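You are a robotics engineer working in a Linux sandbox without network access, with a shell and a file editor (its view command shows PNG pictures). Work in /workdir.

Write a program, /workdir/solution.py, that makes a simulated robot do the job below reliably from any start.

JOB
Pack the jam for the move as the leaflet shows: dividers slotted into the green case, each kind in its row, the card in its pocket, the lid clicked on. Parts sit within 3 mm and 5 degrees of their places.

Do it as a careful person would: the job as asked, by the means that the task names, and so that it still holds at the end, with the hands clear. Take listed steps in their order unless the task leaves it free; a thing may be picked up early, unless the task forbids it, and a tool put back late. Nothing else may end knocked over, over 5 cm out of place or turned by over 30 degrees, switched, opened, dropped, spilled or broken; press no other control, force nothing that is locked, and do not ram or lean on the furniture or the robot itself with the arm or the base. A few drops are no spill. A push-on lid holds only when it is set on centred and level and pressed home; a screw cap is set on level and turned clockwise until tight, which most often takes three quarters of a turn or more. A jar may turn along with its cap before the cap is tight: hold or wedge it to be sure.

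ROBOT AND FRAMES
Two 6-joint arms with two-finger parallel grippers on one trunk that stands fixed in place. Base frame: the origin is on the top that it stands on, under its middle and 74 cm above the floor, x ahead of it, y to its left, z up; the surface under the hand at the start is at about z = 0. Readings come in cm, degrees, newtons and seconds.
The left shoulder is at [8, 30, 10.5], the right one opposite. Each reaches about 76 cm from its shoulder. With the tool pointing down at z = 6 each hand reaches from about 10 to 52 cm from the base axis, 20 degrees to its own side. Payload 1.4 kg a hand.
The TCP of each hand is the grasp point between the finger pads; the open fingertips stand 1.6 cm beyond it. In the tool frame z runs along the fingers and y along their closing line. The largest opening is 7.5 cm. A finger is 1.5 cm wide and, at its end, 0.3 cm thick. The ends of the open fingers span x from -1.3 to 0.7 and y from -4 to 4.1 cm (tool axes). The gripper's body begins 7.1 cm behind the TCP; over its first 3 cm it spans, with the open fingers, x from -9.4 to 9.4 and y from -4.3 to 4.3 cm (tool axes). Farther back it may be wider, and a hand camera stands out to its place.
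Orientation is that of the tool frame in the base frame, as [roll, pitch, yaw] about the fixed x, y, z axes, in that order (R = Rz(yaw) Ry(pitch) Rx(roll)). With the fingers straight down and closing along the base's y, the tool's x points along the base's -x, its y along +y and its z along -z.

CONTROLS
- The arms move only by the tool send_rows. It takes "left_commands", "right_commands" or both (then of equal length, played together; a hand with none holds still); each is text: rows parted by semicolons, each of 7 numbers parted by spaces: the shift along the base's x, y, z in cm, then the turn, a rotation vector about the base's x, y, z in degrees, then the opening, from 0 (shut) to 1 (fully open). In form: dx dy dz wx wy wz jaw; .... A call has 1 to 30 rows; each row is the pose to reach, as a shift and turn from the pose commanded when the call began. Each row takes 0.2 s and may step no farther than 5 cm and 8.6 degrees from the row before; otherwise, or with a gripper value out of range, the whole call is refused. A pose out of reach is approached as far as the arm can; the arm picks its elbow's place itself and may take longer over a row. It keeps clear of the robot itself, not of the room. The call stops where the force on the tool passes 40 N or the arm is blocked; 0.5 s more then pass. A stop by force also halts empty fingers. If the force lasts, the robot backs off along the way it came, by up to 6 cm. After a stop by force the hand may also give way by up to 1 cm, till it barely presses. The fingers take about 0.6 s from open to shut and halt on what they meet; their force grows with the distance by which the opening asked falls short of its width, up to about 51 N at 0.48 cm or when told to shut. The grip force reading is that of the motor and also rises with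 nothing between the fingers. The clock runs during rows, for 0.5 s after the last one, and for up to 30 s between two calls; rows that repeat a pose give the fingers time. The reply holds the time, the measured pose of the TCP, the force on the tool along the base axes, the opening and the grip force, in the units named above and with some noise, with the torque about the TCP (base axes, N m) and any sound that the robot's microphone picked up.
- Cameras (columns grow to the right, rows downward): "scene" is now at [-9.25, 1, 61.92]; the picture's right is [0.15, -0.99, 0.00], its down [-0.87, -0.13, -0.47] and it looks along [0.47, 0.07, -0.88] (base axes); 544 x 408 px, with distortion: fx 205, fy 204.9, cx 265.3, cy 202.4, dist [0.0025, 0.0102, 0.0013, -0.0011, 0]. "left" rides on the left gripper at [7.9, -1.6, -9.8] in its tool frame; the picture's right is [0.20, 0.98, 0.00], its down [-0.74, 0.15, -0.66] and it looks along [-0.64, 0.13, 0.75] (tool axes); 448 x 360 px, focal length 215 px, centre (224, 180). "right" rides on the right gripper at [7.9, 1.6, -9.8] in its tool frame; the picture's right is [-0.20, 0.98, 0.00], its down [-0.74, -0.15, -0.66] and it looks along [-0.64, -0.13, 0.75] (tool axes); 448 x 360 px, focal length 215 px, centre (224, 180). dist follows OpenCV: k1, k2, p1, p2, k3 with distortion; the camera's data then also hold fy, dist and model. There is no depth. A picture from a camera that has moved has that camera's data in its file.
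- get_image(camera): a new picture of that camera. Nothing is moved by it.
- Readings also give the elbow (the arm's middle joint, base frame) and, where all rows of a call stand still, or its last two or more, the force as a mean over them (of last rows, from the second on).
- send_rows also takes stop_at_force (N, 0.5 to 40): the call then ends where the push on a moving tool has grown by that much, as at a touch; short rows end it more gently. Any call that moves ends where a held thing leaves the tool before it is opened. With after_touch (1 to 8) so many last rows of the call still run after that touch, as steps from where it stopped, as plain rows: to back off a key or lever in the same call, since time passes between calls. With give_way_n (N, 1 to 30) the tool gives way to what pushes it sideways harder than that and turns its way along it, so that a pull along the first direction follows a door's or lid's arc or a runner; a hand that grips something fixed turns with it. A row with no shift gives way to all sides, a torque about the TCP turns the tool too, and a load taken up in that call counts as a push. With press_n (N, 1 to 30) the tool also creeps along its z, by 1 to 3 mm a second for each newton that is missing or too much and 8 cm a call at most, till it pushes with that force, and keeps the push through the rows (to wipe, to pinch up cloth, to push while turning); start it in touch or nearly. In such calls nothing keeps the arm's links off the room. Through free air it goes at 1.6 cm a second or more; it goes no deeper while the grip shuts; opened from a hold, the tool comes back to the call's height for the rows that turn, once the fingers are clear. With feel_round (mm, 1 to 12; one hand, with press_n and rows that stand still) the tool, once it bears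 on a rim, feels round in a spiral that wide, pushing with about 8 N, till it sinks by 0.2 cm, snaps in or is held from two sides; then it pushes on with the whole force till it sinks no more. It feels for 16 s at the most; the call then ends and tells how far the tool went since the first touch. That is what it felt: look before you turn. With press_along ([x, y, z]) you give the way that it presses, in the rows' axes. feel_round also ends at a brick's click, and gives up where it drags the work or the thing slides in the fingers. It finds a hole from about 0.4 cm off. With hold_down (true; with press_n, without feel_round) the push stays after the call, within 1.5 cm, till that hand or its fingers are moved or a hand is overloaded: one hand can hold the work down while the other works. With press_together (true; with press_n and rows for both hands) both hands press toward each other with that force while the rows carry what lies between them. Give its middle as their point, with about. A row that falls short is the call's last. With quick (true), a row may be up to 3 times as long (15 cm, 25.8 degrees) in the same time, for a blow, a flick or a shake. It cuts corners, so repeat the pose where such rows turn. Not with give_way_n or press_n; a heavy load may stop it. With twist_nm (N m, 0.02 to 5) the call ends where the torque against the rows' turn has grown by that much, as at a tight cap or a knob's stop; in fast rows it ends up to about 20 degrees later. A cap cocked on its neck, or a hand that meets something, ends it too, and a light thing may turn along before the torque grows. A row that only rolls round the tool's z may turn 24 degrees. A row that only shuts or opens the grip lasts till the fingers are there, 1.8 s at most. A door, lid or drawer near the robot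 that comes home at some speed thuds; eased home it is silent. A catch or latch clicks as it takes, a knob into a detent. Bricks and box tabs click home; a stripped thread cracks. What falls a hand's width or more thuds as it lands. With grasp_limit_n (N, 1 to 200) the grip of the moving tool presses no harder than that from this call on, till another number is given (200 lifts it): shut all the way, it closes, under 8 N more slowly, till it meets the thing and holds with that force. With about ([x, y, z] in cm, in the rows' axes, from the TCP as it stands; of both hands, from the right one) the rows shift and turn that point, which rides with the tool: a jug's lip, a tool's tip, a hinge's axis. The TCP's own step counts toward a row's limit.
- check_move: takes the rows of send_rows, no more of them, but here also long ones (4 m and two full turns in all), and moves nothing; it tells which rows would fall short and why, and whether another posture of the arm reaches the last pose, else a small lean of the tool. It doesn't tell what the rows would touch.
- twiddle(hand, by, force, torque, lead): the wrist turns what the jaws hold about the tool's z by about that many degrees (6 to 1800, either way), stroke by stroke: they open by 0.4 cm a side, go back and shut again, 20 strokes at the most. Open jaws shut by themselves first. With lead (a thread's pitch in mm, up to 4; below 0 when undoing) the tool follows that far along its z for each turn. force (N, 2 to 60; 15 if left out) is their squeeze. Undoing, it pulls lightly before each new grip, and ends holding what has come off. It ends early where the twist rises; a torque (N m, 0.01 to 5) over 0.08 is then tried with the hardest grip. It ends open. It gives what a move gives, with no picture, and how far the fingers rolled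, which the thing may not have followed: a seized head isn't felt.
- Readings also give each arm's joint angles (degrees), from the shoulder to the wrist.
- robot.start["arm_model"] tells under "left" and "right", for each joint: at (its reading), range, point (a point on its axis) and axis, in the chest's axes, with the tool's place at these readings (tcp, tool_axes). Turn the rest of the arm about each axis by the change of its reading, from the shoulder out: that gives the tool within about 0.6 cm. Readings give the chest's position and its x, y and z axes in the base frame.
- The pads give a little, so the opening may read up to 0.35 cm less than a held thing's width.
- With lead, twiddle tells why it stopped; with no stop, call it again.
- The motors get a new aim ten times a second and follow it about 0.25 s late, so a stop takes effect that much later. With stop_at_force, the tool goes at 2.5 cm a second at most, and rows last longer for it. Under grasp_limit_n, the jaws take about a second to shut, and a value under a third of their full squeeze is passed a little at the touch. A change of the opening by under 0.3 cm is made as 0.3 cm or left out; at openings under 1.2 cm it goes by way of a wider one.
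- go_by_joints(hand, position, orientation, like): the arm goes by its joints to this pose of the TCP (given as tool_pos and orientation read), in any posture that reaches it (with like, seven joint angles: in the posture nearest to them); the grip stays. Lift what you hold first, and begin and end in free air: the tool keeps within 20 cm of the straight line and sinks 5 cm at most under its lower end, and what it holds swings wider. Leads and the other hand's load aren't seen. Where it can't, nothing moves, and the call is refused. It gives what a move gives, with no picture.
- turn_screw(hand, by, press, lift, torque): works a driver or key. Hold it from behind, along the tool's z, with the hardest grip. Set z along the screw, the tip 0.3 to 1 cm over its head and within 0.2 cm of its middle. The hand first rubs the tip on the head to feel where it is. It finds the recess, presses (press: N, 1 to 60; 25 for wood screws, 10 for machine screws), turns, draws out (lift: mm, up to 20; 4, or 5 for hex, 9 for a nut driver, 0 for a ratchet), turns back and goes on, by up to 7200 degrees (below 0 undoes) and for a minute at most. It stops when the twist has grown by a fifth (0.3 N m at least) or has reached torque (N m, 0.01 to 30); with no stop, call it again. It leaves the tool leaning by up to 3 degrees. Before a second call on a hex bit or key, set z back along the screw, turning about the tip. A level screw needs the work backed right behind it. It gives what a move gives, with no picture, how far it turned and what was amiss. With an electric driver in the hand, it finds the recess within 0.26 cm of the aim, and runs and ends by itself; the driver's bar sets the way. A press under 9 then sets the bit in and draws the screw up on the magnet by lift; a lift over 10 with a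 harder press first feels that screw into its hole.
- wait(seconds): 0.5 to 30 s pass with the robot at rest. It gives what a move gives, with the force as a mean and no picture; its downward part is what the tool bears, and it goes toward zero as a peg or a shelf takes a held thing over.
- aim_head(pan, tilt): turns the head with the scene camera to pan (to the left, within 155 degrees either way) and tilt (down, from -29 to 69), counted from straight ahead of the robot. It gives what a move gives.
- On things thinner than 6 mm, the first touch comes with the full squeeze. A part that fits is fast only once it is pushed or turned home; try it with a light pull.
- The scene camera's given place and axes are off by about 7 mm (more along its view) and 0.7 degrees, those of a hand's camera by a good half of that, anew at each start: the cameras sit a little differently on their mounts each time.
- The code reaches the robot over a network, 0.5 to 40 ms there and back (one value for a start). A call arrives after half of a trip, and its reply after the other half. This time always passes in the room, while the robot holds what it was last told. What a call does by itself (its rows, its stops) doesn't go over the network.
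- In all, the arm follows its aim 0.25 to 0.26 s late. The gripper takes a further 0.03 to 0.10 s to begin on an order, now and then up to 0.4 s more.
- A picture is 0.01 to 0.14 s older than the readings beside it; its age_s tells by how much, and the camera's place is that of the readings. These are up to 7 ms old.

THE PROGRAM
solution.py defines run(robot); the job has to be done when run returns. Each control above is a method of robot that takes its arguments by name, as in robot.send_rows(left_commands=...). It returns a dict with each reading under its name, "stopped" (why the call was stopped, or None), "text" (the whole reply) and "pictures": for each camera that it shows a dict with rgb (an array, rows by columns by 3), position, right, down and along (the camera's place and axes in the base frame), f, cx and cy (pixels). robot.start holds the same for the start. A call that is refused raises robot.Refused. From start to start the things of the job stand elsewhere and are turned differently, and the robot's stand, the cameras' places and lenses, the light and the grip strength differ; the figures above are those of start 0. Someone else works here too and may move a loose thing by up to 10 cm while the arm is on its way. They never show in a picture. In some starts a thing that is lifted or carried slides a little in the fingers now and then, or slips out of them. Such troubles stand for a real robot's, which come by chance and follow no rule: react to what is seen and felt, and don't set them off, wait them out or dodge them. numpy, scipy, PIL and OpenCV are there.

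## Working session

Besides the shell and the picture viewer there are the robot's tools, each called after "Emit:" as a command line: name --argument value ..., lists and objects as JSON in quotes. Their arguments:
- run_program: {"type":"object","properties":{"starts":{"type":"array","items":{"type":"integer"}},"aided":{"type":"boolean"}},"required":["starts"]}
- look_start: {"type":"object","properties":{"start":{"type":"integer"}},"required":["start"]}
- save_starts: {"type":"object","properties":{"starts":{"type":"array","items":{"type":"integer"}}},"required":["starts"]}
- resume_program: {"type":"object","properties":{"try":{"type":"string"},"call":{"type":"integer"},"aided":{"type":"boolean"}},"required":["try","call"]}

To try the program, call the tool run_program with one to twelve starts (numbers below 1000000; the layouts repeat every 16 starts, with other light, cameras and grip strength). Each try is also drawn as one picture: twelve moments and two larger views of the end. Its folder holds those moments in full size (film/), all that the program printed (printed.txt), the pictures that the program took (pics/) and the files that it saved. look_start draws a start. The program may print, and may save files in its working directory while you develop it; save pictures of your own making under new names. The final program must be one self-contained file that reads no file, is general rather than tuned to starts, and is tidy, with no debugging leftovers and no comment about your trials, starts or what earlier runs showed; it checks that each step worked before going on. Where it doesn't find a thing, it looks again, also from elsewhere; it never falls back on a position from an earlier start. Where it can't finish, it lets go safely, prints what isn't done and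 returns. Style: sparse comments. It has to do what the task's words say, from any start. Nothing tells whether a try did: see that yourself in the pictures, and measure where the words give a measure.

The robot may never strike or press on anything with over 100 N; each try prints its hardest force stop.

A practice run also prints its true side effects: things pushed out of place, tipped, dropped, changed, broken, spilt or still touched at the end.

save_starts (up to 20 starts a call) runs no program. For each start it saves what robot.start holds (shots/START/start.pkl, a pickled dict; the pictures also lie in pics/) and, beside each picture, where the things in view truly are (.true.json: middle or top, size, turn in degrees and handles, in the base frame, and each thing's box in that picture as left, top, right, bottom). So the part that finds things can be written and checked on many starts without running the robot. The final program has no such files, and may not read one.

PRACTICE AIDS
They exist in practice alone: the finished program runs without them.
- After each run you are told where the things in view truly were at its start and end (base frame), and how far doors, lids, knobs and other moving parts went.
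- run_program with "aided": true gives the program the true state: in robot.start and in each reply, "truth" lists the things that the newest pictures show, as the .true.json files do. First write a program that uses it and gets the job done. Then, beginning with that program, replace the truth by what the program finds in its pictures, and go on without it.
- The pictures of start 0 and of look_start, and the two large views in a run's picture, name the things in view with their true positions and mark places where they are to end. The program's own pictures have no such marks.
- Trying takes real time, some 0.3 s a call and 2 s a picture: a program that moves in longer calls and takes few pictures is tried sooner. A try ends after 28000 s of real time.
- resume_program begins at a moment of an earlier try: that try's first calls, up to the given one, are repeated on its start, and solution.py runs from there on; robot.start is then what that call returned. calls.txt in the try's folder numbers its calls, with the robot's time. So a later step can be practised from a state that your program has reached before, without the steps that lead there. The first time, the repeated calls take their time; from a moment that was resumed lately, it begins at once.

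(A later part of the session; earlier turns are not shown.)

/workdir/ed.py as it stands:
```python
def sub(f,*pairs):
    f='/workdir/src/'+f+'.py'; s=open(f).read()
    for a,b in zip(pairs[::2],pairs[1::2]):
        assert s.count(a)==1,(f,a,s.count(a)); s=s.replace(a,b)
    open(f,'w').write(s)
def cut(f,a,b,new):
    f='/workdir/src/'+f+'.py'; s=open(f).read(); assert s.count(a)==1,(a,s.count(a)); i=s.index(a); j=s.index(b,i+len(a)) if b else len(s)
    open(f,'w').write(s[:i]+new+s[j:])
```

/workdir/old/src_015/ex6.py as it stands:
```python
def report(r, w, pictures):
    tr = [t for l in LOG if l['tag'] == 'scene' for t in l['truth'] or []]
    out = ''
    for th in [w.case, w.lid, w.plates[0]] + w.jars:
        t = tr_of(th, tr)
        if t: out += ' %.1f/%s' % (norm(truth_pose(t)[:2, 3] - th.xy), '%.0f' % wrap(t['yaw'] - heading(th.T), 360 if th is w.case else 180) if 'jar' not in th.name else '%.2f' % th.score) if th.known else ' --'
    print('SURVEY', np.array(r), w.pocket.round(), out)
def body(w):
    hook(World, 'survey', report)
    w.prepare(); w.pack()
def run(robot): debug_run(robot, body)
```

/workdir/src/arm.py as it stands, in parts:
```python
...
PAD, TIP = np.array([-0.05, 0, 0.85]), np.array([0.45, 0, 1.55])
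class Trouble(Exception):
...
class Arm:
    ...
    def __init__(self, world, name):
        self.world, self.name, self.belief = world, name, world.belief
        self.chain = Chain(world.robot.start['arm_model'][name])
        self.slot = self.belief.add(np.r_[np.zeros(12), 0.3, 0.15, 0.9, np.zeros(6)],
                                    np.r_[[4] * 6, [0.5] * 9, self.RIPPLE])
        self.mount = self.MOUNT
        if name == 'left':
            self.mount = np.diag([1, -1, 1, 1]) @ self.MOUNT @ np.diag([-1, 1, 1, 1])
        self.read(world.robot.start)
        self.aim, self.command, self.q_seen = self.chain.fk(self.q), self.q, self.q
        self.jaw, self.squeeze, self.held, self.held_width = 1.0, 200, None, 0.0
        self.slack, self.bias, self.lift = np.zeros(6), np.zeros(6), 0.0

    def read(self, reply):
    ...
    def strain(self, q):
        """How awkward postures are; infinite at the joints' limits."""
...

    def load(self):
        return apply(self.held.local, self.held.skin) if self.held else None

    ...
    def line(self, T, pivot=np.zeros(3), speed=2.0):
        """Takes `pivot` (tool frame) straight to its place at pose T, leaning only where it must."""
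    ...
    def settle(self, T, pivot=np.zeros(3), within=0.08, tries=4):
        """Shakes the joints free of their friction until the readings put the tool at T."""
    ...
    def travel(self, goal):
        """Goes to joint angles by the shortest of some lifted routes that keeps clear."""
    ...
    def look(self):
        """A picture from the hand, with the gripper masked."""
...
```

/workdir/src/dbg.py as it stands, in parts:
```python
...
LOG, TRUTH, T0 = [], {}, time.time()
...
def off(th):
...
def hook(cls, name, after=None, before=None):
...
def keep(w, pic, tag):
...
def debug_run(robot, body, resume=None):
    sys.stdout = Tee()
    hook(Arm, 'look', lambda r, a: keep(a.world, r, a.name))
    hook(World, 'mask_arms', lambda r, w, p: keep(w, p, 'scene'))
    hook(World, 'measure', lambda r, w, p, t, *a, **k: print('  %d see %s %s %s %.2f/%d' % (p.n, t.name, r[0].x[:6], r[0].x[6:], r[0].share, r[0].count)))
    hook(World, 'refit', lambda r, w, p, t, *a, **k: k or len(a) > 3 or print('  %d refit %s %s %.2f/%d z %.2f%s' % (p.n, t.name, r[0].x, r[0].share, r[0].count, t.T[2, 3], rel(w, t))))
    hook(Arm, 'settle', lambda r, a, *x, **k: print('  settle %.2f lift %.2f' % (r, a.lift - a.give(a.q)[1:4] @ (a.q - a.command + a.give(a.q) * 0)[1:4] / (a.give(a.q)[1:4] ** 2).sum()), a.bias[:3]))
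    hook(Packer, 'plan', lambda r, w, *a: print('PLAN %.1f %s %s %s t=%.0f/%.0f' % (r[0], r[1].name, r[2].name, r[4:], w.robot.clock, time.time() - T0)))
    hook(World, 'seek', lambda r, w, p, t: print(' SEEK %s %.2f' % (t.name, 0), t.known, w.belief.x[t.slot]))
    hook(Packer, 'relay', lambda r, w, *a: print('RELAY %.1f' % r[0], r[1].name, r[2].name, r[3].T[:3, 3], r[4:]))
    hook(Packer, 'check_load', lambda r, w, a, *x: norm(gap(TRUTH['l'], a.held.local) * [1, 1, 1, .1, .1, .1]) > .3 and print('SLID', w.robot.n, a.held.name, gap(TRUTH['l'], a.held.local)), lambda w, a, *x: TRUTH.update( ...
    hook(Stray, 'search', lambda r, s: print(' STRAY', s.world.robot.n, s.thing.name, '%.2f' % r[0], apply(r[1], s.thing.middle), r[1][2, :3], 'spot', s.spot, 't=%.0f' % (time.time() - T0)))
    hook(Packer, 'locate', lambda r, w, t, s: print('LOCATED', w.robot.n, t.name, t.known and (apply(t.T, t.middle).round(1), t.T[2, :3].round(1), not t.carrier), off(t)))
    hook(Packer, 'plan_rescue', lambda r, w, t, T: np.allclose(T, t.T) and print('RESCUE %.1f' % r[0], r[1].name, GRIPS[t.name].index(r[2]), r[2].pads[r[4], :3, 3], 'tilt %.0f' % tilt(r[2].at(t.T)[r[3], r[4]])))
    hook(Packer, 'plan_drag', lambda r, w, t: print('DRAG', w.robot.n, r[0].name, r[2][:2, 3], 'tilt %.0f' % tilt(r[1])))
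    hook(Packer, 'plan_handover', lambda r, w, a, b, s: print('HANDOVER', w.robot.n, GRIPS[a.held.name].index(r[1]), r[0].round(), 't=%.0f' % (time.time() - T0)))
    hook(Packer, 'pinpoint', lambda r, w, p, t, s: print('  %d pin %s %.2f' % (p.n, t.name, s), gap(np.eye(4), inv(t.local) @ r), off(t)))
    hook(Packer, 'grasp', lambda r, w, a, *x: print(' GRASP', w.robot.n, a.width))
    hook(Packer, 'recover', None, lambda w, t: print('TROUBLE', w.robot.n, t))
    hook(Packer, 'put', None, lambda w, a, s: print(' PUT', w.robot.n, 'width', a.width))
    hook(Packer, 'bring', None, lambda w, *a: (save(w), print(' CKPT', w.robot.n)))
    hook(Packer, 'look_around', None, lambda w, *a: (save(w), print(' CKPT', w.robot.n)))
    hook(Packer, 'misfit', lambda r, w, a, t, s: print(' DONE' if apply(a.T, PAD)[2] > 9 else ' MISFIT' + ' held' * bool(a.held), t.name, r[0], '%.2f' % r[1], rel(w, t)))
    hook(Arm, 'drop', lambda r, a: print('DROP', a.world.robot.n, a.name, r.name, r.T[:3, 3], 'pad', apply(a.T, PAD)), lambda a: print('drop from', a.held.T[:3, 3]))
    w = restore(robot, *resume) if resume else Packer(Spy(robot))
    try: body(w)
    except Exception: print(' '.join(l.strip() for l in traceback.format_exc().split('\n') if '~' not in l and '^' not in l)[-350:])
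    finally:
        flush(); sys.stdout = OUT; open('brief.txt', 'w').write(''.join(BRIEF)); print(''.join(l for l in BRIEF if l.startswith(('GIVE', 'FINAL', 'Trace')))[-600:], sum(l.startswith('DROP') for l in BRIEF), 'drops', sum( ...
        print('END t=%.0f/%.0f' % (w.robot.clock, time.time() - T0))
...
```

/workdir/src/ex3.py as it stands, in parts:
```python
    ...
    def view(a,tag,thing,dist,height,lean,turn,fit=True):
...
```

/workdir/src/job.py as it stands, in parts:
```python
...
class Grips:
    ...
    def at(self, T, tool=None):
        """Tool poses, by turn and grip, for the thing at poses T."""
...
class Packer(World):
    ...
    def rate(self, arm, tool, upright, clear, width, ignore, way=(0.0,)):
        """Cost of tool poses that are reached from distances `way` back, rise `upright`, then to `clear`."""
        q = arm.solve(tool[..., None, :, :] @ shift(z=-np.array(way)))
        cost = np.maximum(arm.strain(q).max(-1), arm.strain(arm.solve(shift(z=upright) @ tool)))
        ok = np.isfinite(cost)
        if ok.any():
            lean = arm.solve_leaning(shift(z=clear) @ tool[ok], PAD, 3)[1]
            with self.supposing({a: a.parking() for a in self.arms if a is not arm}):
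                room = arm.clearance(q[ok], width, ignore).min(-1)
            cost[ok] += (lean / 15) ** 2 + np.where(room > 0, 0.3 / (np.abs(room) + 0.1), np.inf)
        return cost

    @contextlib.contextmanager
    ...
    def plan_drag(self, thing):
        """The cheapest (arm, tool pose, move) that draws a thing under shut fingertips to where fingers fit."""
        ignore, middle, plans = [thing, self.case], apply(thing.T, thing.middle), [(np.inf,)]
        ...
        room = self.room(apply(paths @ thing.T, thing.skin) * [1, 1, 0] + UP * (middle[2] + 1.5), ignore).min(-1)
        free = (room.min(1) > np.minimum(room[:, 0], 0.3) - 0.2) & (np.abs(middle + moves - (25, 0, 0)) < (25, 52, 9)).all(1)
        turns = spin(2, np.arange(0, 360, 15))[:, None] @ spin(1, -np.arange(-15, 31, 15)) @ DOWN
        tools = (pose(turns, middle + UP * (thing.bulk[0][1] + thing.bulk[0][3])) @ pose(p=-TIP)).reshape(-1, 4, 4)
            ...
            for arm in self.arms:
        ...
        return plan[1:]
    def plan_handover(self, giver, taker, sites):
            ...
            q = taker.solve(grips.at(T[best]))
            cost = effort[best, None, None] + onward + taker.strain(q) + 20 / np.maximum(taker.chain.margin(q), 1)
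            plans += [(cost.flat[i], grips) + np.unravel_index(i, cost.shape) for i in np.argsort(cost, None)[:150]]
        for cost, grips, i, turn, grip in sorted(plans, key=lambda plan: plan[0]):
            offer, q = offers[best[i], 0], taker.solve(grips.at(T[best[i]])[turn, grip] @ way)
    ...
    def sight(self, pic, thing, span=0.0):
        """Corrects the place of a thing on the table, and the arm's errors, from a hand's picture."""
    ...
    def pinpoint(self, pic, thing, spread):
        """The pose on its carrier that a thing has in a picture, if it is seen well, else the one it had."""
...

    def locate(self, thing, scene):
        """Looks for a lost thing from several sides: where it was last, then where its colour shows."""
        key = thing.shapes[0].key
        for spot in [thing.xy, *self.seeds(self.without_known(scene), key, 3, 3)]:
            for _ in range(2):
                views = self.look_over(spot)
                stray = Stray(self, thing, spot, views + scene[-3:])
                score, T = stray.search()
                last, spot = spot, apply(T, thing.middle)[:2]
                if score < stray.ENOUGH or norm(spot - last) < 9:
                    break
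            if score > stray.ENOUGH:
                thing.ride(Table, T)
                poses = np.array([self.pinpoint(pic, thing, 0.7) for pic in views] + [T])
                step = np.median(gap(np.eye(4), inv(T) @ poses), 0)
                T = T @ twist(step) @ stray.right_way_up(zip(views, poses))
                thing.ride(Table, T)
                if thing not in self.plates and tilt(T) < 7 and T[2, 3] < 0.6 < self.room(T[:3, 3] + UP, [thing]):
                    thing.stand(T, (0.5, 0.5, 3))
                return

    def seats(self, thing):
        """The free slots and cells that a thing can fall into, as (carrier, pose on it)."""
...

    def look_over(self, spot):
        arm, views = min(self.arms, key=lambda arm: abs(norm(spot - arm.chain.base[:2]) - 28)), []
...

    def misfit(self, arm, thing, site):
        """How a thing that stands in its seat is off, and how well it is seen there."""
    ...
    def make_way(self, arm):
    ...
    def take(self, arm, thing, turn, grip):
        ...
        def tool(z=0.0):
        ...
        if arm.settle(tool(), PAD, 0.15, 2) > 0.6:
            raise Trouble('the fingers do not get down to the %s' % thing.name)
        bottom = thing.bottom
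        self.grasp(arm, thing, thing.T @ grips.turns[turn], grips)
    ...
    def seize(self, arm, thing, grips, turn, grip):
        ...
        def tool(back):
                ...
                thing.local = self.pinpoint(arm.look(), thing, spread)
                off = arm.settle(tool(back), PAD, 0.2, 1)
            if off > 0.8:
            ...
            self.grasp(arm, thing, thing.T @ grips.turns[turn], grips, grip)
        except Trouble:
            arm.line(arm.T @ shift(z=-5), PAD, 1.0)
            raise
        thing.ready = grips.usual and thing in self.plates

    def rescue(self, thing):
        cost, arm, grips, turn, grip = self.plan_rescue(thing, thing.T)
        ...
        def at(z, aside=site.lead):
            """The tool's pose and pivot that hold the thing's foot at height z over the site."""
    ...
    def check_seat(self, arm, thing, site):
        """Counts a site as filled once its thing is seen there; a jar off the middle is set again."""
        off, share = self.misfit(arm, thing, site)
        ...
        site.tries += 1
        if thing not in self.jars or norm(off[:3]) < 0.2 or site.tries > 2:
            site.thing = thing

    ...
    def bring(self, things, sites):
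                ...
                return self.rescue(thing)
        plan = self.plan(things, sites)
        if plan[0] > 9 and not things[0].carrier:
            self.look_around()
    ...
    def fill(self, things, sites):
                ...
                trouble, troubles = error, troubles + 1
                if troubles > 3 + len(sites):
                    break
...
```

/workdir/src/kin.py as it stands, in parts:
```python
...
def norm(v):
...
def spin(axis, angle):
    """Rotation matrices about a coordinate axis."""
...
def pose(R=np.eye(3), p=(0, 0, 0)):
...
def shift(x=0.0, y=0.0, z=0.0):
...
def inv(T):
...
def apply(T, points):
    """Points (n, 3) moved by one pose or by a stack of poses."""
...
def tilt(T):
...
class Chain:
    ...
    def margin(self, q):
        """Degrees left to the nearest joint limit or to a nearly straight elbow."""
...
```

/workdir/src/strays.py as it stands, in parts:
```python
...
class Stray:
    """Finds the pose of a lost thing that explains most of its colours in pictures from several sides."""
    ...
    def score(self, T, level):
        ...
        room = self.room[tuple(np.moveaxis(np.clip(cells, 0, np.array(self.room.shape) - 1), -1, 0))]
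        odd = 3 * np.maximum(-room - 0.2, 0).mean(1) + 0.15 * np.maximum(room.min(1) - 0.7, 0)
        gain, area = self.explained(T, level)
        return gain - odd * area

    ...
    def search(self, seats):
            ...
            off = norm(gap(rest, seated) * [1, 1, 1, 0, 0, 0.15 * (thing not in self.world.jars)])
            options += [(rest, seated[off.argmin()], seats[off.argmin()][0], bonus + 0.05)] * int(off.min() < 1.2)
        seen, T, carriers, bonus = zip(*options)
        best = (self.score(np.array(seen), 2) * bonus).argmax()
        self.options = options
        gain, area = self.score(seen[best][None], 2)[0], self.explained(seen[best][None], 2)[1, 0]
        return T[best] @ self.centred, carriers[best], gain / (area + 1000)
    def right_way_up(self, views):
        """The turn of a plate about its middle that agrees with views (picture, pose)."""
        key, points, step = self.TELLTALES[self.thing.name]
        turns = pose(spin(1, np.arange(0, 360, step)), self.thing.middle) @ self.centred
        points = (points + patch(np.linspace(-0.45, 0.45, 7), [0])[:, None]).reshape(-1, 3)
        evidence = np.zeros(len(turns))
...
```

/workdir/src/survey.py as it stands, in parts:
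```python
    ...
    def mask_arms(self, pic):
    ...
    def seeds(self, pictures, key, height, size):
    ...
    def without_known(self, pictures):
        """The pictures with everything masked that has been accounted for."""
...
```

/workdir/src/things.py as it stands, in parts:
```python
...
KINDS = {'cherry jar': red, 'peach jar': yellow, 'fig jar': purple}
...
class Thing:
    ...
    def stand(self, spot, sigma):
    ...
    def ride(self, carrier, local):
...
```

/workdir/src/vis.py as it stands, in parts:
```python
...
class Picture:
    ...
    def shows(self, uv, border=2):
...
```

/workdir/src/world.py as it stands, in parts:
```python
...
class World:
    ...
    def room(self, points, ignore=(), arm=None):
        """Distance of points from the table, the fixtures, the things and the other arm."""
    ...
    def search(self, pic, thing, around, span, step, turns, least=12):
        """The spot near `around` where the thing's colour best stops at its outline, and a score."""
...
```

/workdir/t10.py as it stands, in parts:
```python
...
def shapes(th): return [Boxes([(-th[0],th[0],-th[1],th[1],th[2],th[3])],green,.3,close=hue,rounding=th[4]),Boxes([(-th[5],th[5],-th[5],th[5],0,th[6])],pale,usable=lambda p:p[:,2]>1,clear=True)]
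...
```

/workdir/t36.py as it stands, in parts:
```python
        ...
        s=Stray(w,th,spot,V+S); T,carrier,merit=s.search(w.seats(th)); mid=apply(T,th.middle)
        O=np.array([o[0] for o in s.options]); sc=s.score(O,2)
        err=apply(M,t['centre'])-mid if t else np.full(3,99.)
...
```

View /workdir/v/a.png

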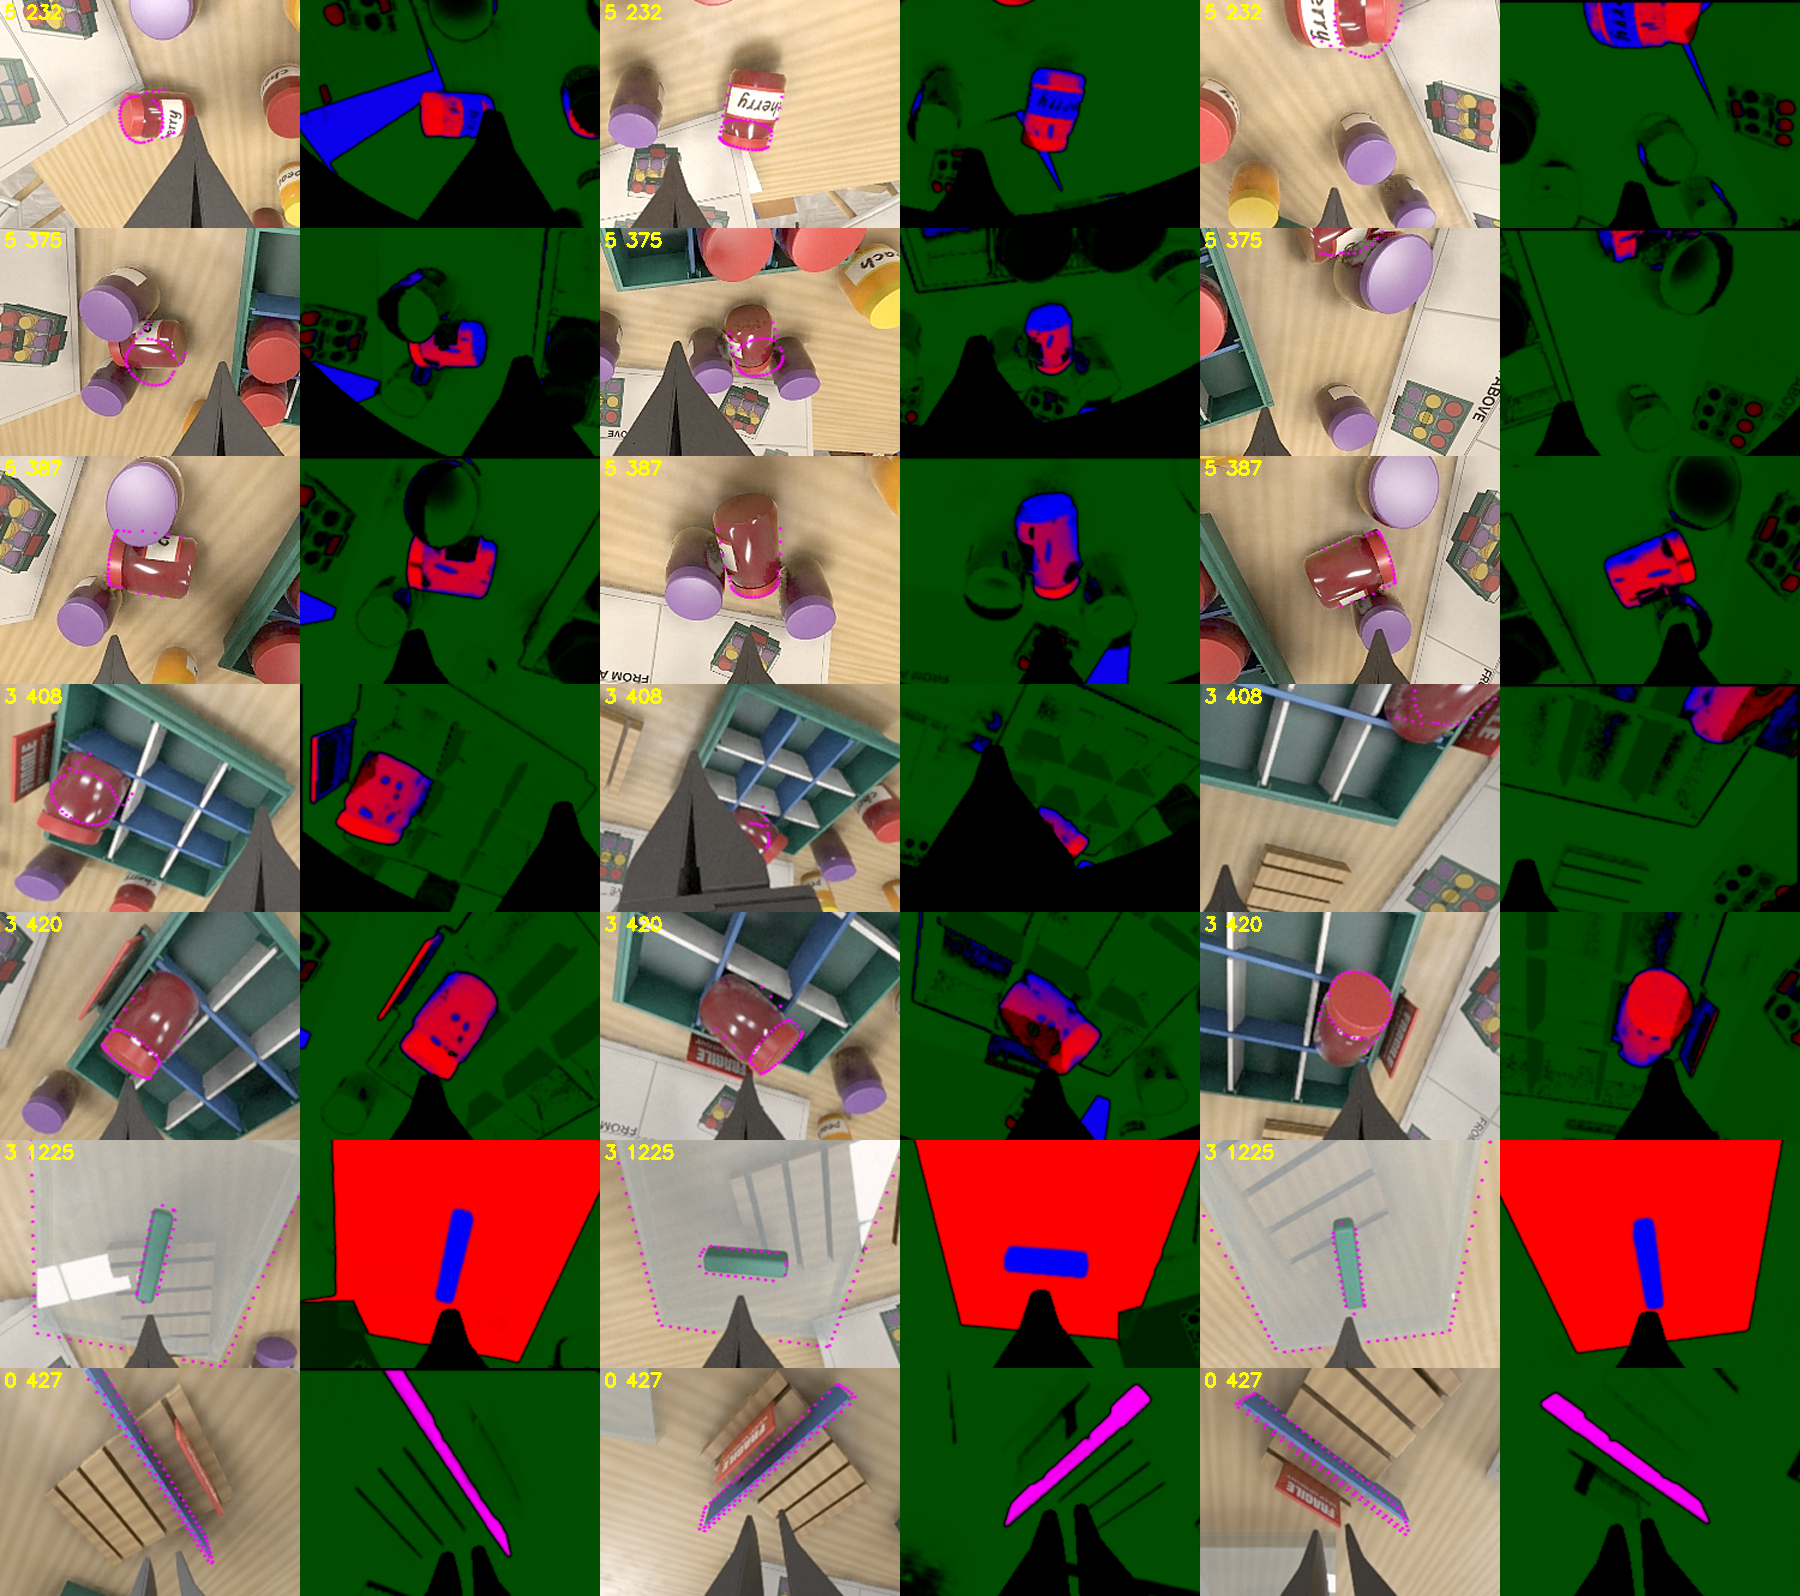

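```bash
cd /workdir && cat brief.sh; awk '/STRAY 971/,/STRAY 1008/' runs/024_start3/debug.txt | cut -c1-150 | head -30; for r in 024_start9 024_start4; do echo "== $r"; grep -v '^HEARD' runs/$r/brief.txt | cut -c1-140 | head -60; done
```

```text
#!/bin/bash
for r in "$@"; do echo "== $r"; grep -vE "^(HEARD|drop from|FINAL|SLID)" runs/$r/brief.txt | grep -v "FAKE fell" | sed -E 's/array\(//g; s/\), /, /g; s/ +/ /g; s/\[ /[/g; s/ pad .*//; s/ jar//; s/ t=.*//' | cut -c1-120; done
 STRAY 971 fig jar 0.54 [ 26.98 -18.09   3.51] [-0.31  0.95  0.07] spot [ 27.32 -18.26] t=2057
  963 pin fig jar 0.70 [ 0.17 -0.93 -0.08  2.62  3.63  0.  ] | true [-0.18  0.89 -1.01] tilt 90/86
  965 pin fig jar 0.70 [ 0.37 -0.95 -0.09  2.55  3.7   0.01] | true [-0.18  0.89 -1.01] tilt 90/86
  967 pin fig jar 0.70 [ 0.14 -0.48  0.04  4.92  4.45 -0.  ] | true [-0.18  0.89 -1.01] tilt 90/86
  969 pin fig jar 0.70 [ 0.4  -0.95  0.13  1.79  2.56 -0.01] | true [-0.18  0.89 -1.01] tilt 90/86
  971 pin fig jar 0.70 [ 0.37 -1.07  0.17  1.32  1.91  0.01] | true [-0.18  0.89 -1.01] tilt 90/86
LOCATED 971 fig jar (array([ 27.1, -18.2,   2.4]), array([-0.3,  1. ,  0. ]), False) | true [-0.27  1.    0.14] tilt 90/89
 CKPT 971
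RESCUE 4.4 left 2 [0. 0. 3.] tilt 156
  976 pin fig jar 1.00 [ 0.04  0.33  0.    0.53 -0.45  0.03] | true [-0.27  1.    0.14] tilt 90/89
  settle 0.92 lift -5.35 [0. 0. 0.]
  979 pin fig jar 0.50 [-0.15  0.01  0.02 -0.03 -0.08  0.  ] | true [-0.37  1.   -0.14] tilt 90/89
  settle 0.92 lift -5.29 [0. 0. 0.]
  982 pin fig jar 0.30 [-0.03  0.06 -0.04  0.13  0.07  0.  ] | true [-0.22  1.   -0.2 ] tilt 90/89
  settle 0.93 lift -4.87 [0. 0. 0.]
  985 pin fig jar 0.15 [0.06 0.01 0.13 0.01 0.06 0.  ] | true [-0.22  0.96 -0.26] tilt 90/89
  settle 0.80 lift -5.16 [0. 0. 0.]
TROUBLE 988 the fingers do not get to the fig jar
 CKPT 988
 STRAY 1008 fig jar 0.54 [ 26.74 -18.13   3.48] [-0.3   0.95  0.08] spot [ 27.07 -18.29] t=2118
== 024_start9
SLID 128 blue divider [-0.01 -0.01 -0.37  0.08 -0.6  -0.01]
drop from [30.26 16.59 10.53]
DROP 242 left cherry jar [30.24 16.63  0.  ] pad [30.19 16.68 16.75]
TROUBLE 242 the cherry jar FAKE fell
LOCATED 259 cherry jar (array([31.2, 23.6,  8.5]), array([-0.2,  0.1,  1. ]), False) | true [ 0.76  0.11 -0.34] tilt 0/12
RESCUE 1.1 left 0 [0.  0.  6.3] tilt 169
drop from [31.7  46.04 10.64]
DROP 360 left peach jar [31.66 46.03  0.  ] pad [31.74 46.07 16.65]
TROUBLE 360 the peach jar FAKE fell
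LOCATED 377 peach jar (array([28. , 50. ,  5.2]), array([-0.4, -0.7,  0.5]), False) | true [ 1.28  1.04 -1.78] tilt 0/58
RESCUE 5.4 left 2 [0. 0. 3.] tilt 152
TROUBLE 392 the peach jar is not where it was
LOCATED 410 peach jar (array([27.5, 51.9,  5.2]), array([0.4, 0.7, 0.6]), False) | true [ 2.06  0.13 -1.79] tilt 0/53
RESCUE 4.3 left 2 [0. 0. 3.] tilt 153
HANDOVER 423 2 [-32. -32. 127.  17.   9. -69.] t=778
TROUBLE 443 the fingers miss the peach jar
HANDOVER 453 2 [-42. -14. 108.  33.   7. -81.] t=854
TROUBLE 470 the fingers miss the peach jar
HANDOVER 480 2 [-42. -22. 123.   9.   7. -73.] t=938
TROUBLE 500 the fingers miss the peach jar
HANDOVER 510 2 [-40. -21. 122.  11.  11. -72.] t=1035
TROUBLE 528 the fingers miss the peach jar
HANDOVER 538 2 [-45. -26. 133.  -5.   0. -73.] t=1135
STOP 557 stopped in row 11 (right hand): the held thing left the tool; the comm
HANDOVER 559 0 [ 63. -42. 150. -23.   2. -39.] t=1208
drop from [23.89 -2.95 25.5 ]
DROP 560 right peach jar [24.7   0.12  0.  ] pad [24.21 -0.65 26.72]
GIVE UP the peach jar slipped out of the fingers
drop from [35.67 27.7   6.23]
DROP 577 left fig jar [35.64 27.72  0.  ] pad [35.61 27.73 12.43]
TROUBLE 577 the fig jar FAKE fell
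LOCATED 613 fig jar (array([35.5, 26.5,  5. ]), array([ 0.5, -0.4,  0.8]), False) | true [ 0.65  0.96 -1.2 ] tilt 0/40
RESCUE 1.9 left 0 [0.  0.  6.3] tilt 160
TROUBLE 639 the fig jar is not where it was
LOCATED 677 fig jar (array([17. ,  6.5,  2.7]), array([0.9, 0.4, 0. ]), False) | true [ 0.51  0.09 -0.19] tilt 90/88
RESCUE 4.4 left 2 [0. 0. 3.] tilt 160
HANDOVER 691 0 [-50. -13. 129. -15.  -2. -96.] t=1518
RELAY 3.3 right lid [ 24. -21.   0.] (np.int64(1), np.int64(3))
drop from [ 37.56 -22.35  11.67]
DROP 859 right lid [ 37.39 -22.43   0.  ] pad [ 37.26 -22.44  16.27]
TROUBLE 859 the lid FAKE fell
LOCATED 895 lid (array([ 41.2, -21.6,   2.8]), array([0., 0., 1.]), True) | true [-0.19 -0.52  0.  ] tilt 0/0
RELAY 3.2 right lid [ 24. -21.   0.] (np.int64(0), np.int64(3))
FINAL  w8 b8 w8 b6 f10 cj10 cj1 cj15 pj1746/90 pj428 pj2924 fj11 fj10 fj11 c1
== 024_start4
drop from [15.34  2.58  8.25]
DROP 207 right cherry jar [15.36  2.54  0.  ] pad [15.4   2.59 14.52]
TROUBLE 207 the cherry jar FAKE fell
LOCATED 226 cherry jar (array([14.3,  1.8,  4.7]), array([ 0.8, -0. ,  0.6]), False) | true [ 1.56  0.56 -1.29] tilt 0/56
RESCUE 3.7 left 0 [0.  0.  6.3] tilt 157
TROUBLE 239 the cherry jar is not where it was
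LOCATED 256 cherry jar (array([13.5,  2.3,  4.5]), array([-0.1,  0.6,  0.8]), False) | true [ 1.35  0.25 -1.08] tilt 0/39
RESCUE 1.5 right 0 [0.  0.  6.3] tilt 155
TROUBLE 281 the cherry jar is not where it was
LOCATED 301 cherry jar (array([ 16.9, -10.1,   2.8]), array([-0.9, -0.4, -0.1]), False) | true [ 0.85 -0.06 -0.29] tilt 90/94
RESCUE 4.5 right 2 [0. 0. 3.] tilt 173
HANDOVER 314 0 [ 49. -11. 119.   1.  -1.  94.] t=589
drop from [29.53 -5.38 10.36]
DROP 355 right cherry jar [29.51 -5.4   0.  ] pad [29.51 -5.4  16.4 ]
TROUBLE 355 the cherry jar FAKE fell
LOCATED 387 cherry jar (array([19.1, -5. ,  2.8]), array([ 0.3, -0.9, -0.1]), False) | true [ 0.75  0.14 -0.33] tilt 90/95
RESCUE 4.5 right 2 [0. 0. 3.] tilt 173
HANDOVER 400 0 [ 49. -11. 119.   1.  -1.  94.] t=784
drop from [ 43.13 -26.88   6.22]
DROP 508 right cherry jar [ 43.09 -26.89   0.  ] pad [ 43.13 -26.88  12.41]
TROUBLE 508 the cherry jar FAKE fell
LOCATED 527 cherry jar (array([ 41.9, -27.2,   4.8]), array([ 0.6, -0.2,  0.8]), False) | true [ 1.98  0.95 -1.  ] tilt 0/40
RESCUE 5.2 right 0 [0.  0.  6.3] tilt 174
TROUBLE 549 the cherry jar is not where it was
LOCATED 568 cherry jar (array([17.5,  7.4,  3.8]), array([-0.3,  0.9, -0.1]), False) | true [ 0.72  0.73 -1.32] tilt 90/93
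RESCUE 4.2 right 2 [0. 0. 3.] tilt 146
HANDOVER 584 0 [ 42. -12. 104.  36.  -2.  89.] t=1142
drop from [34.48 -4.85  7.65]
DROP 652 right peach jar [34.46 -4.88  0.  ] pad [34.46 -4.88 13.83]
TROUBLE 652 the peach jar FAKE fell
LOCATED 671 peach jar (array([33. , -4.8,  5.1]), array([-0. , -0.8,  0.6]), False) | true [ 2.08  0.27 -1.68] tilt 0/50
RESCUE 4.2 left 2 [0. 0. 3.] tilt 141
HANDOVER 687 2 [-31. -33. 127.  18.   6. -76.] t=1378
TROUBLE 705 the fingers miss the peach jar
HANDOVER 715 2 [-31. -33. 127.  17.   7. -76.] t=1470
TROUBLE 734 the fingers miss the peach jar
HANDOVER 744 2 [-42. -22. 123.  11.  -0. -80.] t=1562
TROUBLE 760 the fingers miss the peach jar
HANDOVER 770 2 [-42. -22. 123.  11.  -0. -80.] t=1644
TROUBLE 786 the fingers miss the peach jar
HANDOVER 796 2 [-42. -22. 123.  11.  -0. -80.] t=1722
HANDOVER 814 0 [ 58. -40. 144. -10. -11. -54.] t=1780
drop from [ 17.76 -17.89   8.07]
DROP 886 right peach jar [ 17.74 -17.92   0.  ] pad [ 17.78 -17.92  14.34]
TROUBLE 886 the peach jar FAKE fell
LOCATED 902 peach jar (array([ 16.5, -17.6,   5.4]), array([ 0.6, -0.5,  0.7]), False) | true [ 1.99 -0.18 -1.97] tilt 0/49
RESCUE 3.3 right 0 [0.  0.  6.3] tilt 156
GIVE UP the peach jar is not where it was
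drop from [ 32.97 -13.72  11.47]
DROP 931 right fig jar [ 32.93 -13.77   0.  ] pad [ 32.96 -13.76  17.68]
TROUBLE 931 the fig jar FAKE fell
LOCATED 950 fig jar (array([31.4, -6.3,  4.9]), array([ 0.6, -0.5,  0.6]), False) | true [ 2.07  0.52 -1.48] tilt 0/52
RESCUE 4.2 left 2 [0. 0. 3.] tilt 141
HANDOVER 965 2 [-31. -34. 127.  17.   6. -76.] t=2059
TROUBLE 980 the fingers do not get to the fig jar
HANDOVER 990 2 [-31. -33. 126.  18.   6. -76.] t=2132
TROUBLE 1006 the fingers do not get to the fig jar
HANDOVER 1016 2 [-31. -33. 126.  18.   6. -76.] t=2212
TROUBLE 1032 the fingers do not get to the fig jar
HANDOVER 1042 1 [-55. -25. 125.   4.  -5.  30.] t=2301
```

```bash
cd /workdir && cat src/ex6.py src/ex10.py src/ex11.py src/ex9.py; grep -h ' DONE' runs/02[34]*/debug.txt | grep -v jar | awk '{print}' | cut -c1-150 | shuf -n 14 --random-source=src/job.py
```

```text
def body(w):
    hook(World, 'survey', report)
    steps = list(w.steps())
    try:
        if RESUME:
            for things, sites in steps:
                for site in sites: site.thing = next((t for t in things if t.carrier is w.case and norm(t.T[:2, 3] - site.T[:2, 3]) < 1 and abs(wrap(heading(t.T) - heading(site.T))) < 45), None)
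            steps = [s for s in steps if not all(site.thing for site in s[1])]
        else: w.prepare()
        for s in steps: w.fill(*s)
    except (Trouble, w.robot.Refused) as e: print('GIVE UP', e)
    finally:
        w.finish(); w.scene_pictures(); final(w)
RESUME = None
def run(robot): debug_run(robot, body, RESUME)
# fake drops: each thing named in CHANCE falls once, some rows after its first grasp
FUSE, DONE, RNG = [None], set(), [None]
def light(r, w, arm, thing, *a):
    RNG[0] = RNG[0] or np.random.default_rng(int(abs(w.robot.start['left_force'][0] * 1e3 + w.robot.start['right_tool_pos'][2] * 1e4)) + SEED)
    FUSE[0] = None
    if id(thing) not in DONE and thing.name in CHANCE:
        DONE.add(id(thing))
        if RNG[0].random() < CHANCE[thing.name]: FUSE[0] = int(RNG[0].uniform(3, 9) if RNG[0].random() < ROWS[0] else RNG[0].uniform(9, ROWS[1]))
hook(Packer, 'grasp', light)
plain_send = Arm.send
def send(a, path, lift=None):
    k = FUSE[0]
    if k is None or not a.held or lift is not None: return plain_send(a, path, lift)
    if k >= len(path):
        FUSE[0] -= len(path); return plain_send(a, path)
    FUSE[0] = None
    if k > 16: plain_send(a, path[:k - 16]); path, k = path[k - 16:], 16
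    path, held, jaw = path[:k + 3], a.held, (a.held_width + 1.2) / 7.5
    a.jaw, a.held = np.where(np.arange(len(path)) < k, 0, jaw), None
    plain_send(a, path); a.open_to(jaw * 7.5); a.open_to(0); a.held = held
    raise Lost(a.drop(), 'FAKE fell')
Arm.send = send
def body(w):
    steps = [s for s in w.steps() if s[0][0].name not in SKIP]
    try:
        w.prepare()
        for s in steps:
            try: w.fill(*s)
            except Trouble as e:
                print('GIVE UP', e); w.finish()
                for t in s[0]:
                    if t.carrier is Table or not t.known: t.known = t.seen = False; t.carrier = None
    except (Trouble, w.robot.Refused) as e: print('GIVE UP', e)
    finally:
        w.finish(); w.scene_pictures(); final(w)
PLATES = ['white divider', 'blue divider', 'card']
CHANCE, ROWS, SEED, SKIP = {**dict.fromkeys(KINDS, 0.6), 'lid': 1.0}, (0.4, 24), 0, []
RNG, COUNT = np.random.default_rng(1), {}
def nth(k):
    COUNT[k] = COUNT.get(k, 0) + 1; return COUNT[k]
def displace(w, t, d):
    a = RNG.uniform(0, 6.28); w.belief.x[t.slot] += [d * np.cos(a), d * np.sin(a), RNG.uniform(-3, 3)]; print('FAKE MOVE', w.robot.n, t.name, d)
def before_approach(w, arm, thing, *a):
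    n = nth(thing.name)
    if (thing.name, n) == ('white divider', 2): displace(w, w.rack, 5)
    if (thing.name, n) == ('peach jar', 1): displace(w, thing, 4)
    if (thing.name, n) == ('lid', 1): displace(w, thing, 7)
def after_take(r, w, arm, thing, *a):
    n = nth('t' + thing.name)
    if (thing.name, n) in (('blue divider', 1), ('lid', 1)): displace(w, w.case, 5)
    if (thing.name, n) in (('cherry jar', 1), ('peach jar', 2), ('fig jar', 1)) and not thing.fallen:
        x, y = np.meshgrid(np.arange(18, 44, 2), np.arange(0, 50, 2) * arm.chain.side); P = np.stack([x, y, 0 * x + 20], -1).reshape(-1, 3) * [1., 1, .1]
        room = np.min([distance(P, t.T, t.bulk[0]) for t in w.present() if t is not thing and not t.carrier] + [norm(P - arm.chain.base) - 12], 0); p = P[room.argmax()]
        b = np.degrees(np.arctan2(*(p - arm.chain.base)[1::-1]))
        for _ in range(50):
            a = RNG.uniform(0, 360); T = pose(spin(2, a) @ spin(1, 32) @ spin(2, b - a), p * [1, 1, 0] + UP * 2) @ inv(thing.local)
            if arm.chain.margin(arm.solve(T)) > 5: break
        w.hover(arm, shift(z=6) @ T, PAD); arm.line(T, PAD); arm.held, arm.lift = None, 0; arm.open_to(7.5); thing.lose(); print('FAKE DROP', w.robot.n, thing.name, p[:2])
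        raise Lost(thing, 'was toppled')
hook(Packer, 'approach', None, before_approach); hook(Packer, 'take', after_take)
 DONE white divider [-0.   -0.05  0.01 -0.23  0.   -0.02] 0.90  | true [ 0.06 -2.9   2.6 ] err [0.06 0.05 0.  ] yaw 0.0 tilt 0.0/0.0
 DONE blue divider [ 0.    0.   -0.05 -0.01 -0.1  -0.04] 0.98  | true [-2.95  0.04  2.6 ] err [0.   0.04 0.  ] yaw 0.0 tilt 0.0/0.0
 DONE card [ 0.02 -0.01 -0.03  3.75  0.07 -0.01] 1.00  | true [ -0.15 -10.44   3.8 ] err [-0.15 -0.17  0.  ] yaw 0.0 tilt 4.0/0.0
 DONE white divider [ 0.    0.03 -0.02 -0.07 -0.04 -0.11] 0.97  | true [ 0.04 -3.    2.6 ] err [ 0.04 -0.05  0.  ] yaw 0.0 tilt 0.0/0.0
 DONE white divider [-0.   -0.03 -0.03 -0.07  0.06 -0.09] 0.97  | true [-0.01 -2.91  2.6 ] err [-0.01  0.04  0.  ] yaw -1.0 tilt 0.0/0.0
 DONE blue divider [-0.   -0.03 -0.01 -0.25 -0.17 -0.3 ] 0.82  | true [-3.   0.1  2.6] err [-0.05  0.1   0.  ] yaw 0.0 tilt 0.0/0.0
 DONE blue divider [-0.    0.   -0.05 -0.01 -0.02  0.21] 1.00  | true [-2.93  0.11  2.6 ] err [0.02 0.11 0.  ] yaw 0.0 tilt 0.0/0.0
 DONE white divider [ 0.   -0.01 -0.    0.15 -0.04  0.07] 1.00  | true [0.  2.9 2.6] err [ 0.   -0.05  0.  ] yaw 0.0 tilt 0.0/0.0
 DONE blue divider [-0.    0.08  0.01 -0.01 -0.1   0.05] 0.98  | true [-3.  -0.1  2.6] err [-0.05 -0.1   0.  ] yaw 0.0 tilt 0.0/0.0
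 DONE card [-0.01 -0.03 -0.02 -0.35 -0.53  0.04] 0.90  | true [ -0.03 -10.26   3.8 ] err [-0.03  0.01  0.  ] yaw 0.0 tilt 0.0/0.0
 DONE blue divider [ 0.    0.01 -0.04 -0.24 -0.08 -0.02] 1.00  | true [-2.99 -0.05  2.6 ] err [-0.04 -0.05  0.  ] yaw 0.0 tilt 0.0/0.0
 DONE white divider [ 0.   -0.04  0.01  0.31 -0.1   0.02] 0.94  | true [ 0.06 -3.03  2.6 ] err [ 0.06 -0.08  0.  ] yaw 0.0 tilt 0.0/0.0
 DONE blue divider [ 0.   -0.02 -0.04  0.36 -0.08  0.01] 0.98  | true [ 3.   -0.11  2.6 ] err [ 0.05 -0.11  0.  ] yaw -1.0 tilt 0.0/0.0
 DONE white divider [ 0.    0.01 -0.    0.3   0.01 -0.06] 0.71  | true [-0.01  2.94  2.6 ] err [-0.01 -0.01  0.  ] yaw -1.0 tilt 0.0/0.0
```

```bash
cd /workdir && cat > e1.py <<'EOF'
from ed import *
sub('strays',
"""        odd = 3 * np.maximum(-room - 0.2, 0).mean(1) + 0.15 * np.maximum(room.min(1) - 0.7, 0)
""",
"""        odd = 3 * np.maximum(-room - 0.2, 0).mean(1) + 0.15 * np.maximum(room.min(1) - 0.7, 0)
        odd += 0.3 * np.maximum(T[:, 2, 3] - 10, 0)
""",
"""            options += [(rest, seated[off.argmin()], seats[off.argmin()][0], bonus + 0.05)] * int(off.min() < 1.2)
""",
"""            if off.min() < 1.2:
                options.append((rest, seated[off.argmin()], seats[off.argmin()][0], 1.13 if thing.name in KINDS else 1.3))
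""",
"        self.options = options\n", "",
'''        """The turn of a plate about its middle that agrees with views (picture, pose)."""
        key, points, step = self.TELLTALES[self.thing.name]
        turns = pose(spin(1, np.arange(0, 360, step)), self.thing.middle) @ self.centred
''',
'''        """The turn of a plate about its middle that agrees with views (picture, pose); one on edge is upright."""
        key, points, step = self.TELLTALES[self.thing.name]
        turns = pose(spin(1, np.arange(0, 360, step)), self.thing.middle) @ self.centred
        if abs(views[0][1][2, 1]) < 0.35 and tilt(views[0][1] @ turns).min() < 30:
            return turns[tilt(views[0][1] @ turns).argmin()]
''')
cut('job', "    def locate(self, thing, scene):", "    def seats(self", '''    def locate(self, thing, scene):
        """Looks for a lost thing from several sides: where it was last, then where its colour shows."""
        for spot in [thing.xy, *self.seeds(self.without_known(scene), thing.shapes[0].key, 3, 3)]:
            for _ in range(3):
                views = self.look_over(spot)
                stray = Stray(self, thing, spot, views + scene)
                T, carrier, merit = stray.search(self.seats(thing))
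                last, spot = spot, apply(T, thing.middle)[:2]
                if merit < 0.1 or norm(spot - last) < 7:
                    break
            if merit > 0.23 and views:
                break
        else:
            return
        if not carrier:
            return thing.stand(T, (0.5, 0.5, 3))
        thing.ride(carrier, inv(carrier.T) @ T)
        if carrier is Table and thing in self.plates:
            thing.local = T @ stray.right_way_up([(pic, self.pinpoint(pic, thing, 0.5)) for pic in views])

''')
cut('job', "    def look_over(self, spot):", "    def misfit(", '''    def onlooker(self, spot):
        arm = min(self.arms, key=lambda arm: abs(norm(spot - arm.chain.base[:2]) - 28))
        self.make_way(arm)
        return arm

    def look_over(self, spot):
        arm, views = self.onlooker(spot), []
        for wish in self.VIEWS_OF_STRAYS:
            with contextlib.suppress(Trouble):
                arm.travel(self.view(arm, spot, *wish))
                views.append(arm.look())
                if self.case.known and norm(self.case.xy - spot) < 25:
                    self.sight(views[-1], self.case)
                self.mask_arms(views[-1])
        return views

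''')
sub('job',
"""            cost[ok] += (lean / 15) ** 2 + np.where(room > 0, 0.3 / (np.abs(room) + 0.1), np.inf)
        return cost
""",
"""            cost[ok] += (lean / 15) ** 2 + np.where(room > 0, 0.3 / (np.abs(room) + 0.1), np.inf)
        return cost + arm.misgiving(tool)
""",
"""            cost = effort[best, None, None] + onward + taker.strain(q) + 20 / np.maximum(taker.chain.margin(q), 1)
""",
"""            cost = effort[best, None, None] + onward + taker.strain(q) + 20 / np.maximum(taker.chain.margin(q), 1)
            cost += taker.misgiving(grips.at(T[best]))
""",
"off = arm.settle(tool(back), PAD, 0.2, 1)", "off = arm.settle(tool(back), PAD, 0.2, 2)",
"""        except Trouble:
            arm.line(arm.T @ shift(z=-5), PAD, 1.0)
            raise
        thing.ready = grips.usual and thing in self.plates
""",
"""        except Trouble:
            arm.failures.append(tool(0))
            arm.line(arm.T @ shift(z=-5), PAD, 1.0)
            raise
        thing.ready = grips.usual and thing not in self.jars
""",
"""            raise Trouble('the fingers do not get down to the %s' % thing.name)
""",
"""            arm.failures.append(tool())
            raise Trouble('the fingers do not get down to the %s' % thing.name)
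""",
'''        """Counts a site as filled once its thing is seen there; a jar off the middle is set again."""''',
'''        """Counts a site as filled once its thing is seen there; one that is off is set again."""''',
"""        if thing not in self.jars or norm(off[:3]) < 0.2 or site.tries > 2:
""",
"""        if thing is self.lid or norm(off[:3]) < (0.2 if thing in self.jars else 0.3) or site.tries > 2:
""",
"""        plan = self.plan(things, sites)
        if plan[0] > 9""",
"""        for thing, site in itertools.product(things, sites):
            if thing.carrier is self.case and not site.tries and np.allclose(thing.local, site.local, atol=0.1):
                arm = self.onlooker(self.case.xy)
                arm.travel(self.view(arm, self.case.xy, *self.VIEWS[0]))
                return self.check_seat(arm, thing, site)
        plan = self.plan(things, sites)
        if plan[0] > 9""",
"if troubles > 3 + len(sites):", "if troubles > 4 + len(sites):",
"""        free = (room.min(1) > np.minimum(room[:, 0], 0.3) - 0.2) & (np.abs(middle + moves - (25, 0, 0)) < (25, 52, 9)).all(1)
""",
"""        free = room.min(1) > np.minimum(room[:, 0], 0.3) - 0.2
        free &= (np.abs(middle + moves - (25, 0, 0)) < (25, 52, 9)).all(1)
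""")
sub('arm',
"        self.slack, self.bias, self.lift = np.zeros(6), np.zeros(6), 0.0\n",
"        self.slack, self.bias, self.lift, self.failures = np.zeros(6), np.zeros(6), 0.0, []\n",
"""    def load(self):
""",
'''    def misgiving(self, tool):
        """An extra cost for tool poses like those at which a grasp has failed."""
        return sum(6 * np.exp(-(((tool - T) / [1, 1, 1, 5]) ** 2).sum((-1, -2))) for T in self.failures)

    def load(self):
''')
sub('dbg',
"s.thing.name, '%.2f' % r[0], apply(r[1], s.thing.middle), r[1][2, :3], 'spot', s.spot, 't=%.0f' % (time.time() - T0)))",
"s.thing.name, '%.2f' % r[2], apply(r[0], s.thing.middle), r[0][2, :3], 'spot', s.spot, 't=%.0f' % (time.time() - T0)))",
"hook(Stray, 'search', lambda r, s:", "hook(Stray, 'search', lambda r, s, *a:",
"t.T[2, :3].round(1), not t.carrier)", "t.T[2, :3].round(1), t.carrier and t.carrier.name)",
"hook(World, 'mask_arms', lambda r, w, p: keep(w, p, 'scene'))", "hook(World, 'mask_arms', lambda r, w, p: p.arm or keep(w, p, 'scene'))")
EOF
python e1.py; grep -n "def mask_arms" -A14 src/survey.py; grep -n "class Picture" -A50 src/vis.py; sed -i 's/O=np.array(\[o\[0\] for o in s.options\]); sc=s.score(O,2)/sc=np.ones(2)/' t36.py
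```

```text
13:    def mask_arms(self, pic):
14-        cube = np.array([(x, y, z) for x in (-1, 1) for y in (-1, 1) for z in (-1, 1)]) * 0.75
15-        pieces = [([UP * 2], 5), ([UP * 2, (-10, 0, 35)], 2.5)]
16-        for arm in self.arms:
17-            hand, radii, links, thickness = arm.spheres(arm.q, arm.width)
18-            pieces += [([arm.chain.base + UP * 3, links[0]], thickness), (links[:5], thickness),
19-                       (links[5:], thickness), ([links[-1], hand[radii.argmax()]], thickness), (hand, 2)]
20-        for centres, radius in pieces:
21-            points = apply(inv(pic.T), (np.array(centres)[:, None] + cube * radius).reshape(-1, 3))
22-            if points[:, 2].min() > 3:
23-                pic.hide(points, 1)
24-
25-    def table_grid(self, step):
26-        x, y = np.meshgrid(np.arange(-6, 70, step), np.arange(-78, 78, step), indexing='ij')
27-        return np.stack([x, y, 0 * x], -1)
63:class Picture:
64-    def __init__(self, shot):
65-        self.rgb = shot['rgb'].astype(np.float32)
66-        self.f = np.array([shot['f'], shot.get('fy', shot['f'])])
67-        self.centre = np.array([shot['cx'], shot['cy']]) - 0.5
68-        self.dist = np.array(shot.get('dist', np.zeros(5)), float)
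69-        axes = Rotation.from_matrix(np.c_[shot['right'], shot['down'], shot['along']])
70-        self.T = pose(axes.as_matrix(), shot['position'])
71-        self.size = np.array(self.rgb.shape[1::-1])
72-        self.hidden, self.arm = np.zeros(self.rgb.shape[:2], np.uint8), None
73-
74-    def distort(self, xy):
75-        if not self.dist.any():
76-            return xy
77-        k1, k2, p1, p2, k3 = self.dist[:5]
78-        x, y = xy[..., 0], xy[..., 1]
79-        r2 = np.minimum(x * x + y * y, 4)
80-        g = 1 + r2 * (k1 + r2 * (k2 + r2 * k3))
81-        return np.stack([x * g + 2 * p1 * x * y + p2 * (r2 + 2 * x * x),
82-                         y * g + 2 * p2 * x * y + p1 * (r2 + 2 * y * y)], -1)
83-
84-    def project(self, points):
85-        """Pixels of points given in the camera's frame."""
86-        return self.distort(points[..., :2] / np.maximum(points[..., 2:], 0.3)) * self.f + self.centre
87-
88-    def pixels(self, points):
89-        return self.project(apply(inv(self.T), points))
90-
91-    def rays(self, uv):
92-        xy = want = (uv - self.centre) / self.f
93-        for _ in range(8 if self.dist.any() else 0):
94-            xy = xy + want - self.distort(xy)
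95-        return np.concatenate([xy, np.ones(xy.shape[:-1] + (1,))], -1)
96-
97-    def on_plane(self, uv, z):
98-        d = self.rays(uv) @ self.T[:3, :3].T
99-        return self.T[:3, 3] + d * ((z - self.T[2, 3]) / np.minimum(d[..., 2], -1e-3))[..., None]
100-
101-    def sample(self, uv, image=None):
102-        image = self.rgb if image is None else image
103-        grid = uv.reshape(len(uv), -1, 2).astype(np.float32)
104-        values = cv2.remap(image, grid, None, cv2.INTER_LINEAR, borderMode=cv2.BORDER_REPLICATE)
105-        return values.reshape(uv.shape[:-1] + image.shape[2:])
106-
107-    def shows(self, uv, border=2):
108-        inside = ((uv >= border) & (uv <= self.size - 1 - border)).all(-1)
109-        ij = np.clip(np.rint(uv), 0, self.size - 1).astype(int)
110-        return inside & (self.hidden[ij[..., 1], ij[..., 0]] == 0)
111-
112-    def hull(self, points):
113-        return cv2.convexHull(np.rint(np.clip(self.project(points), -5000, 5000)).astype(np.int32))
```

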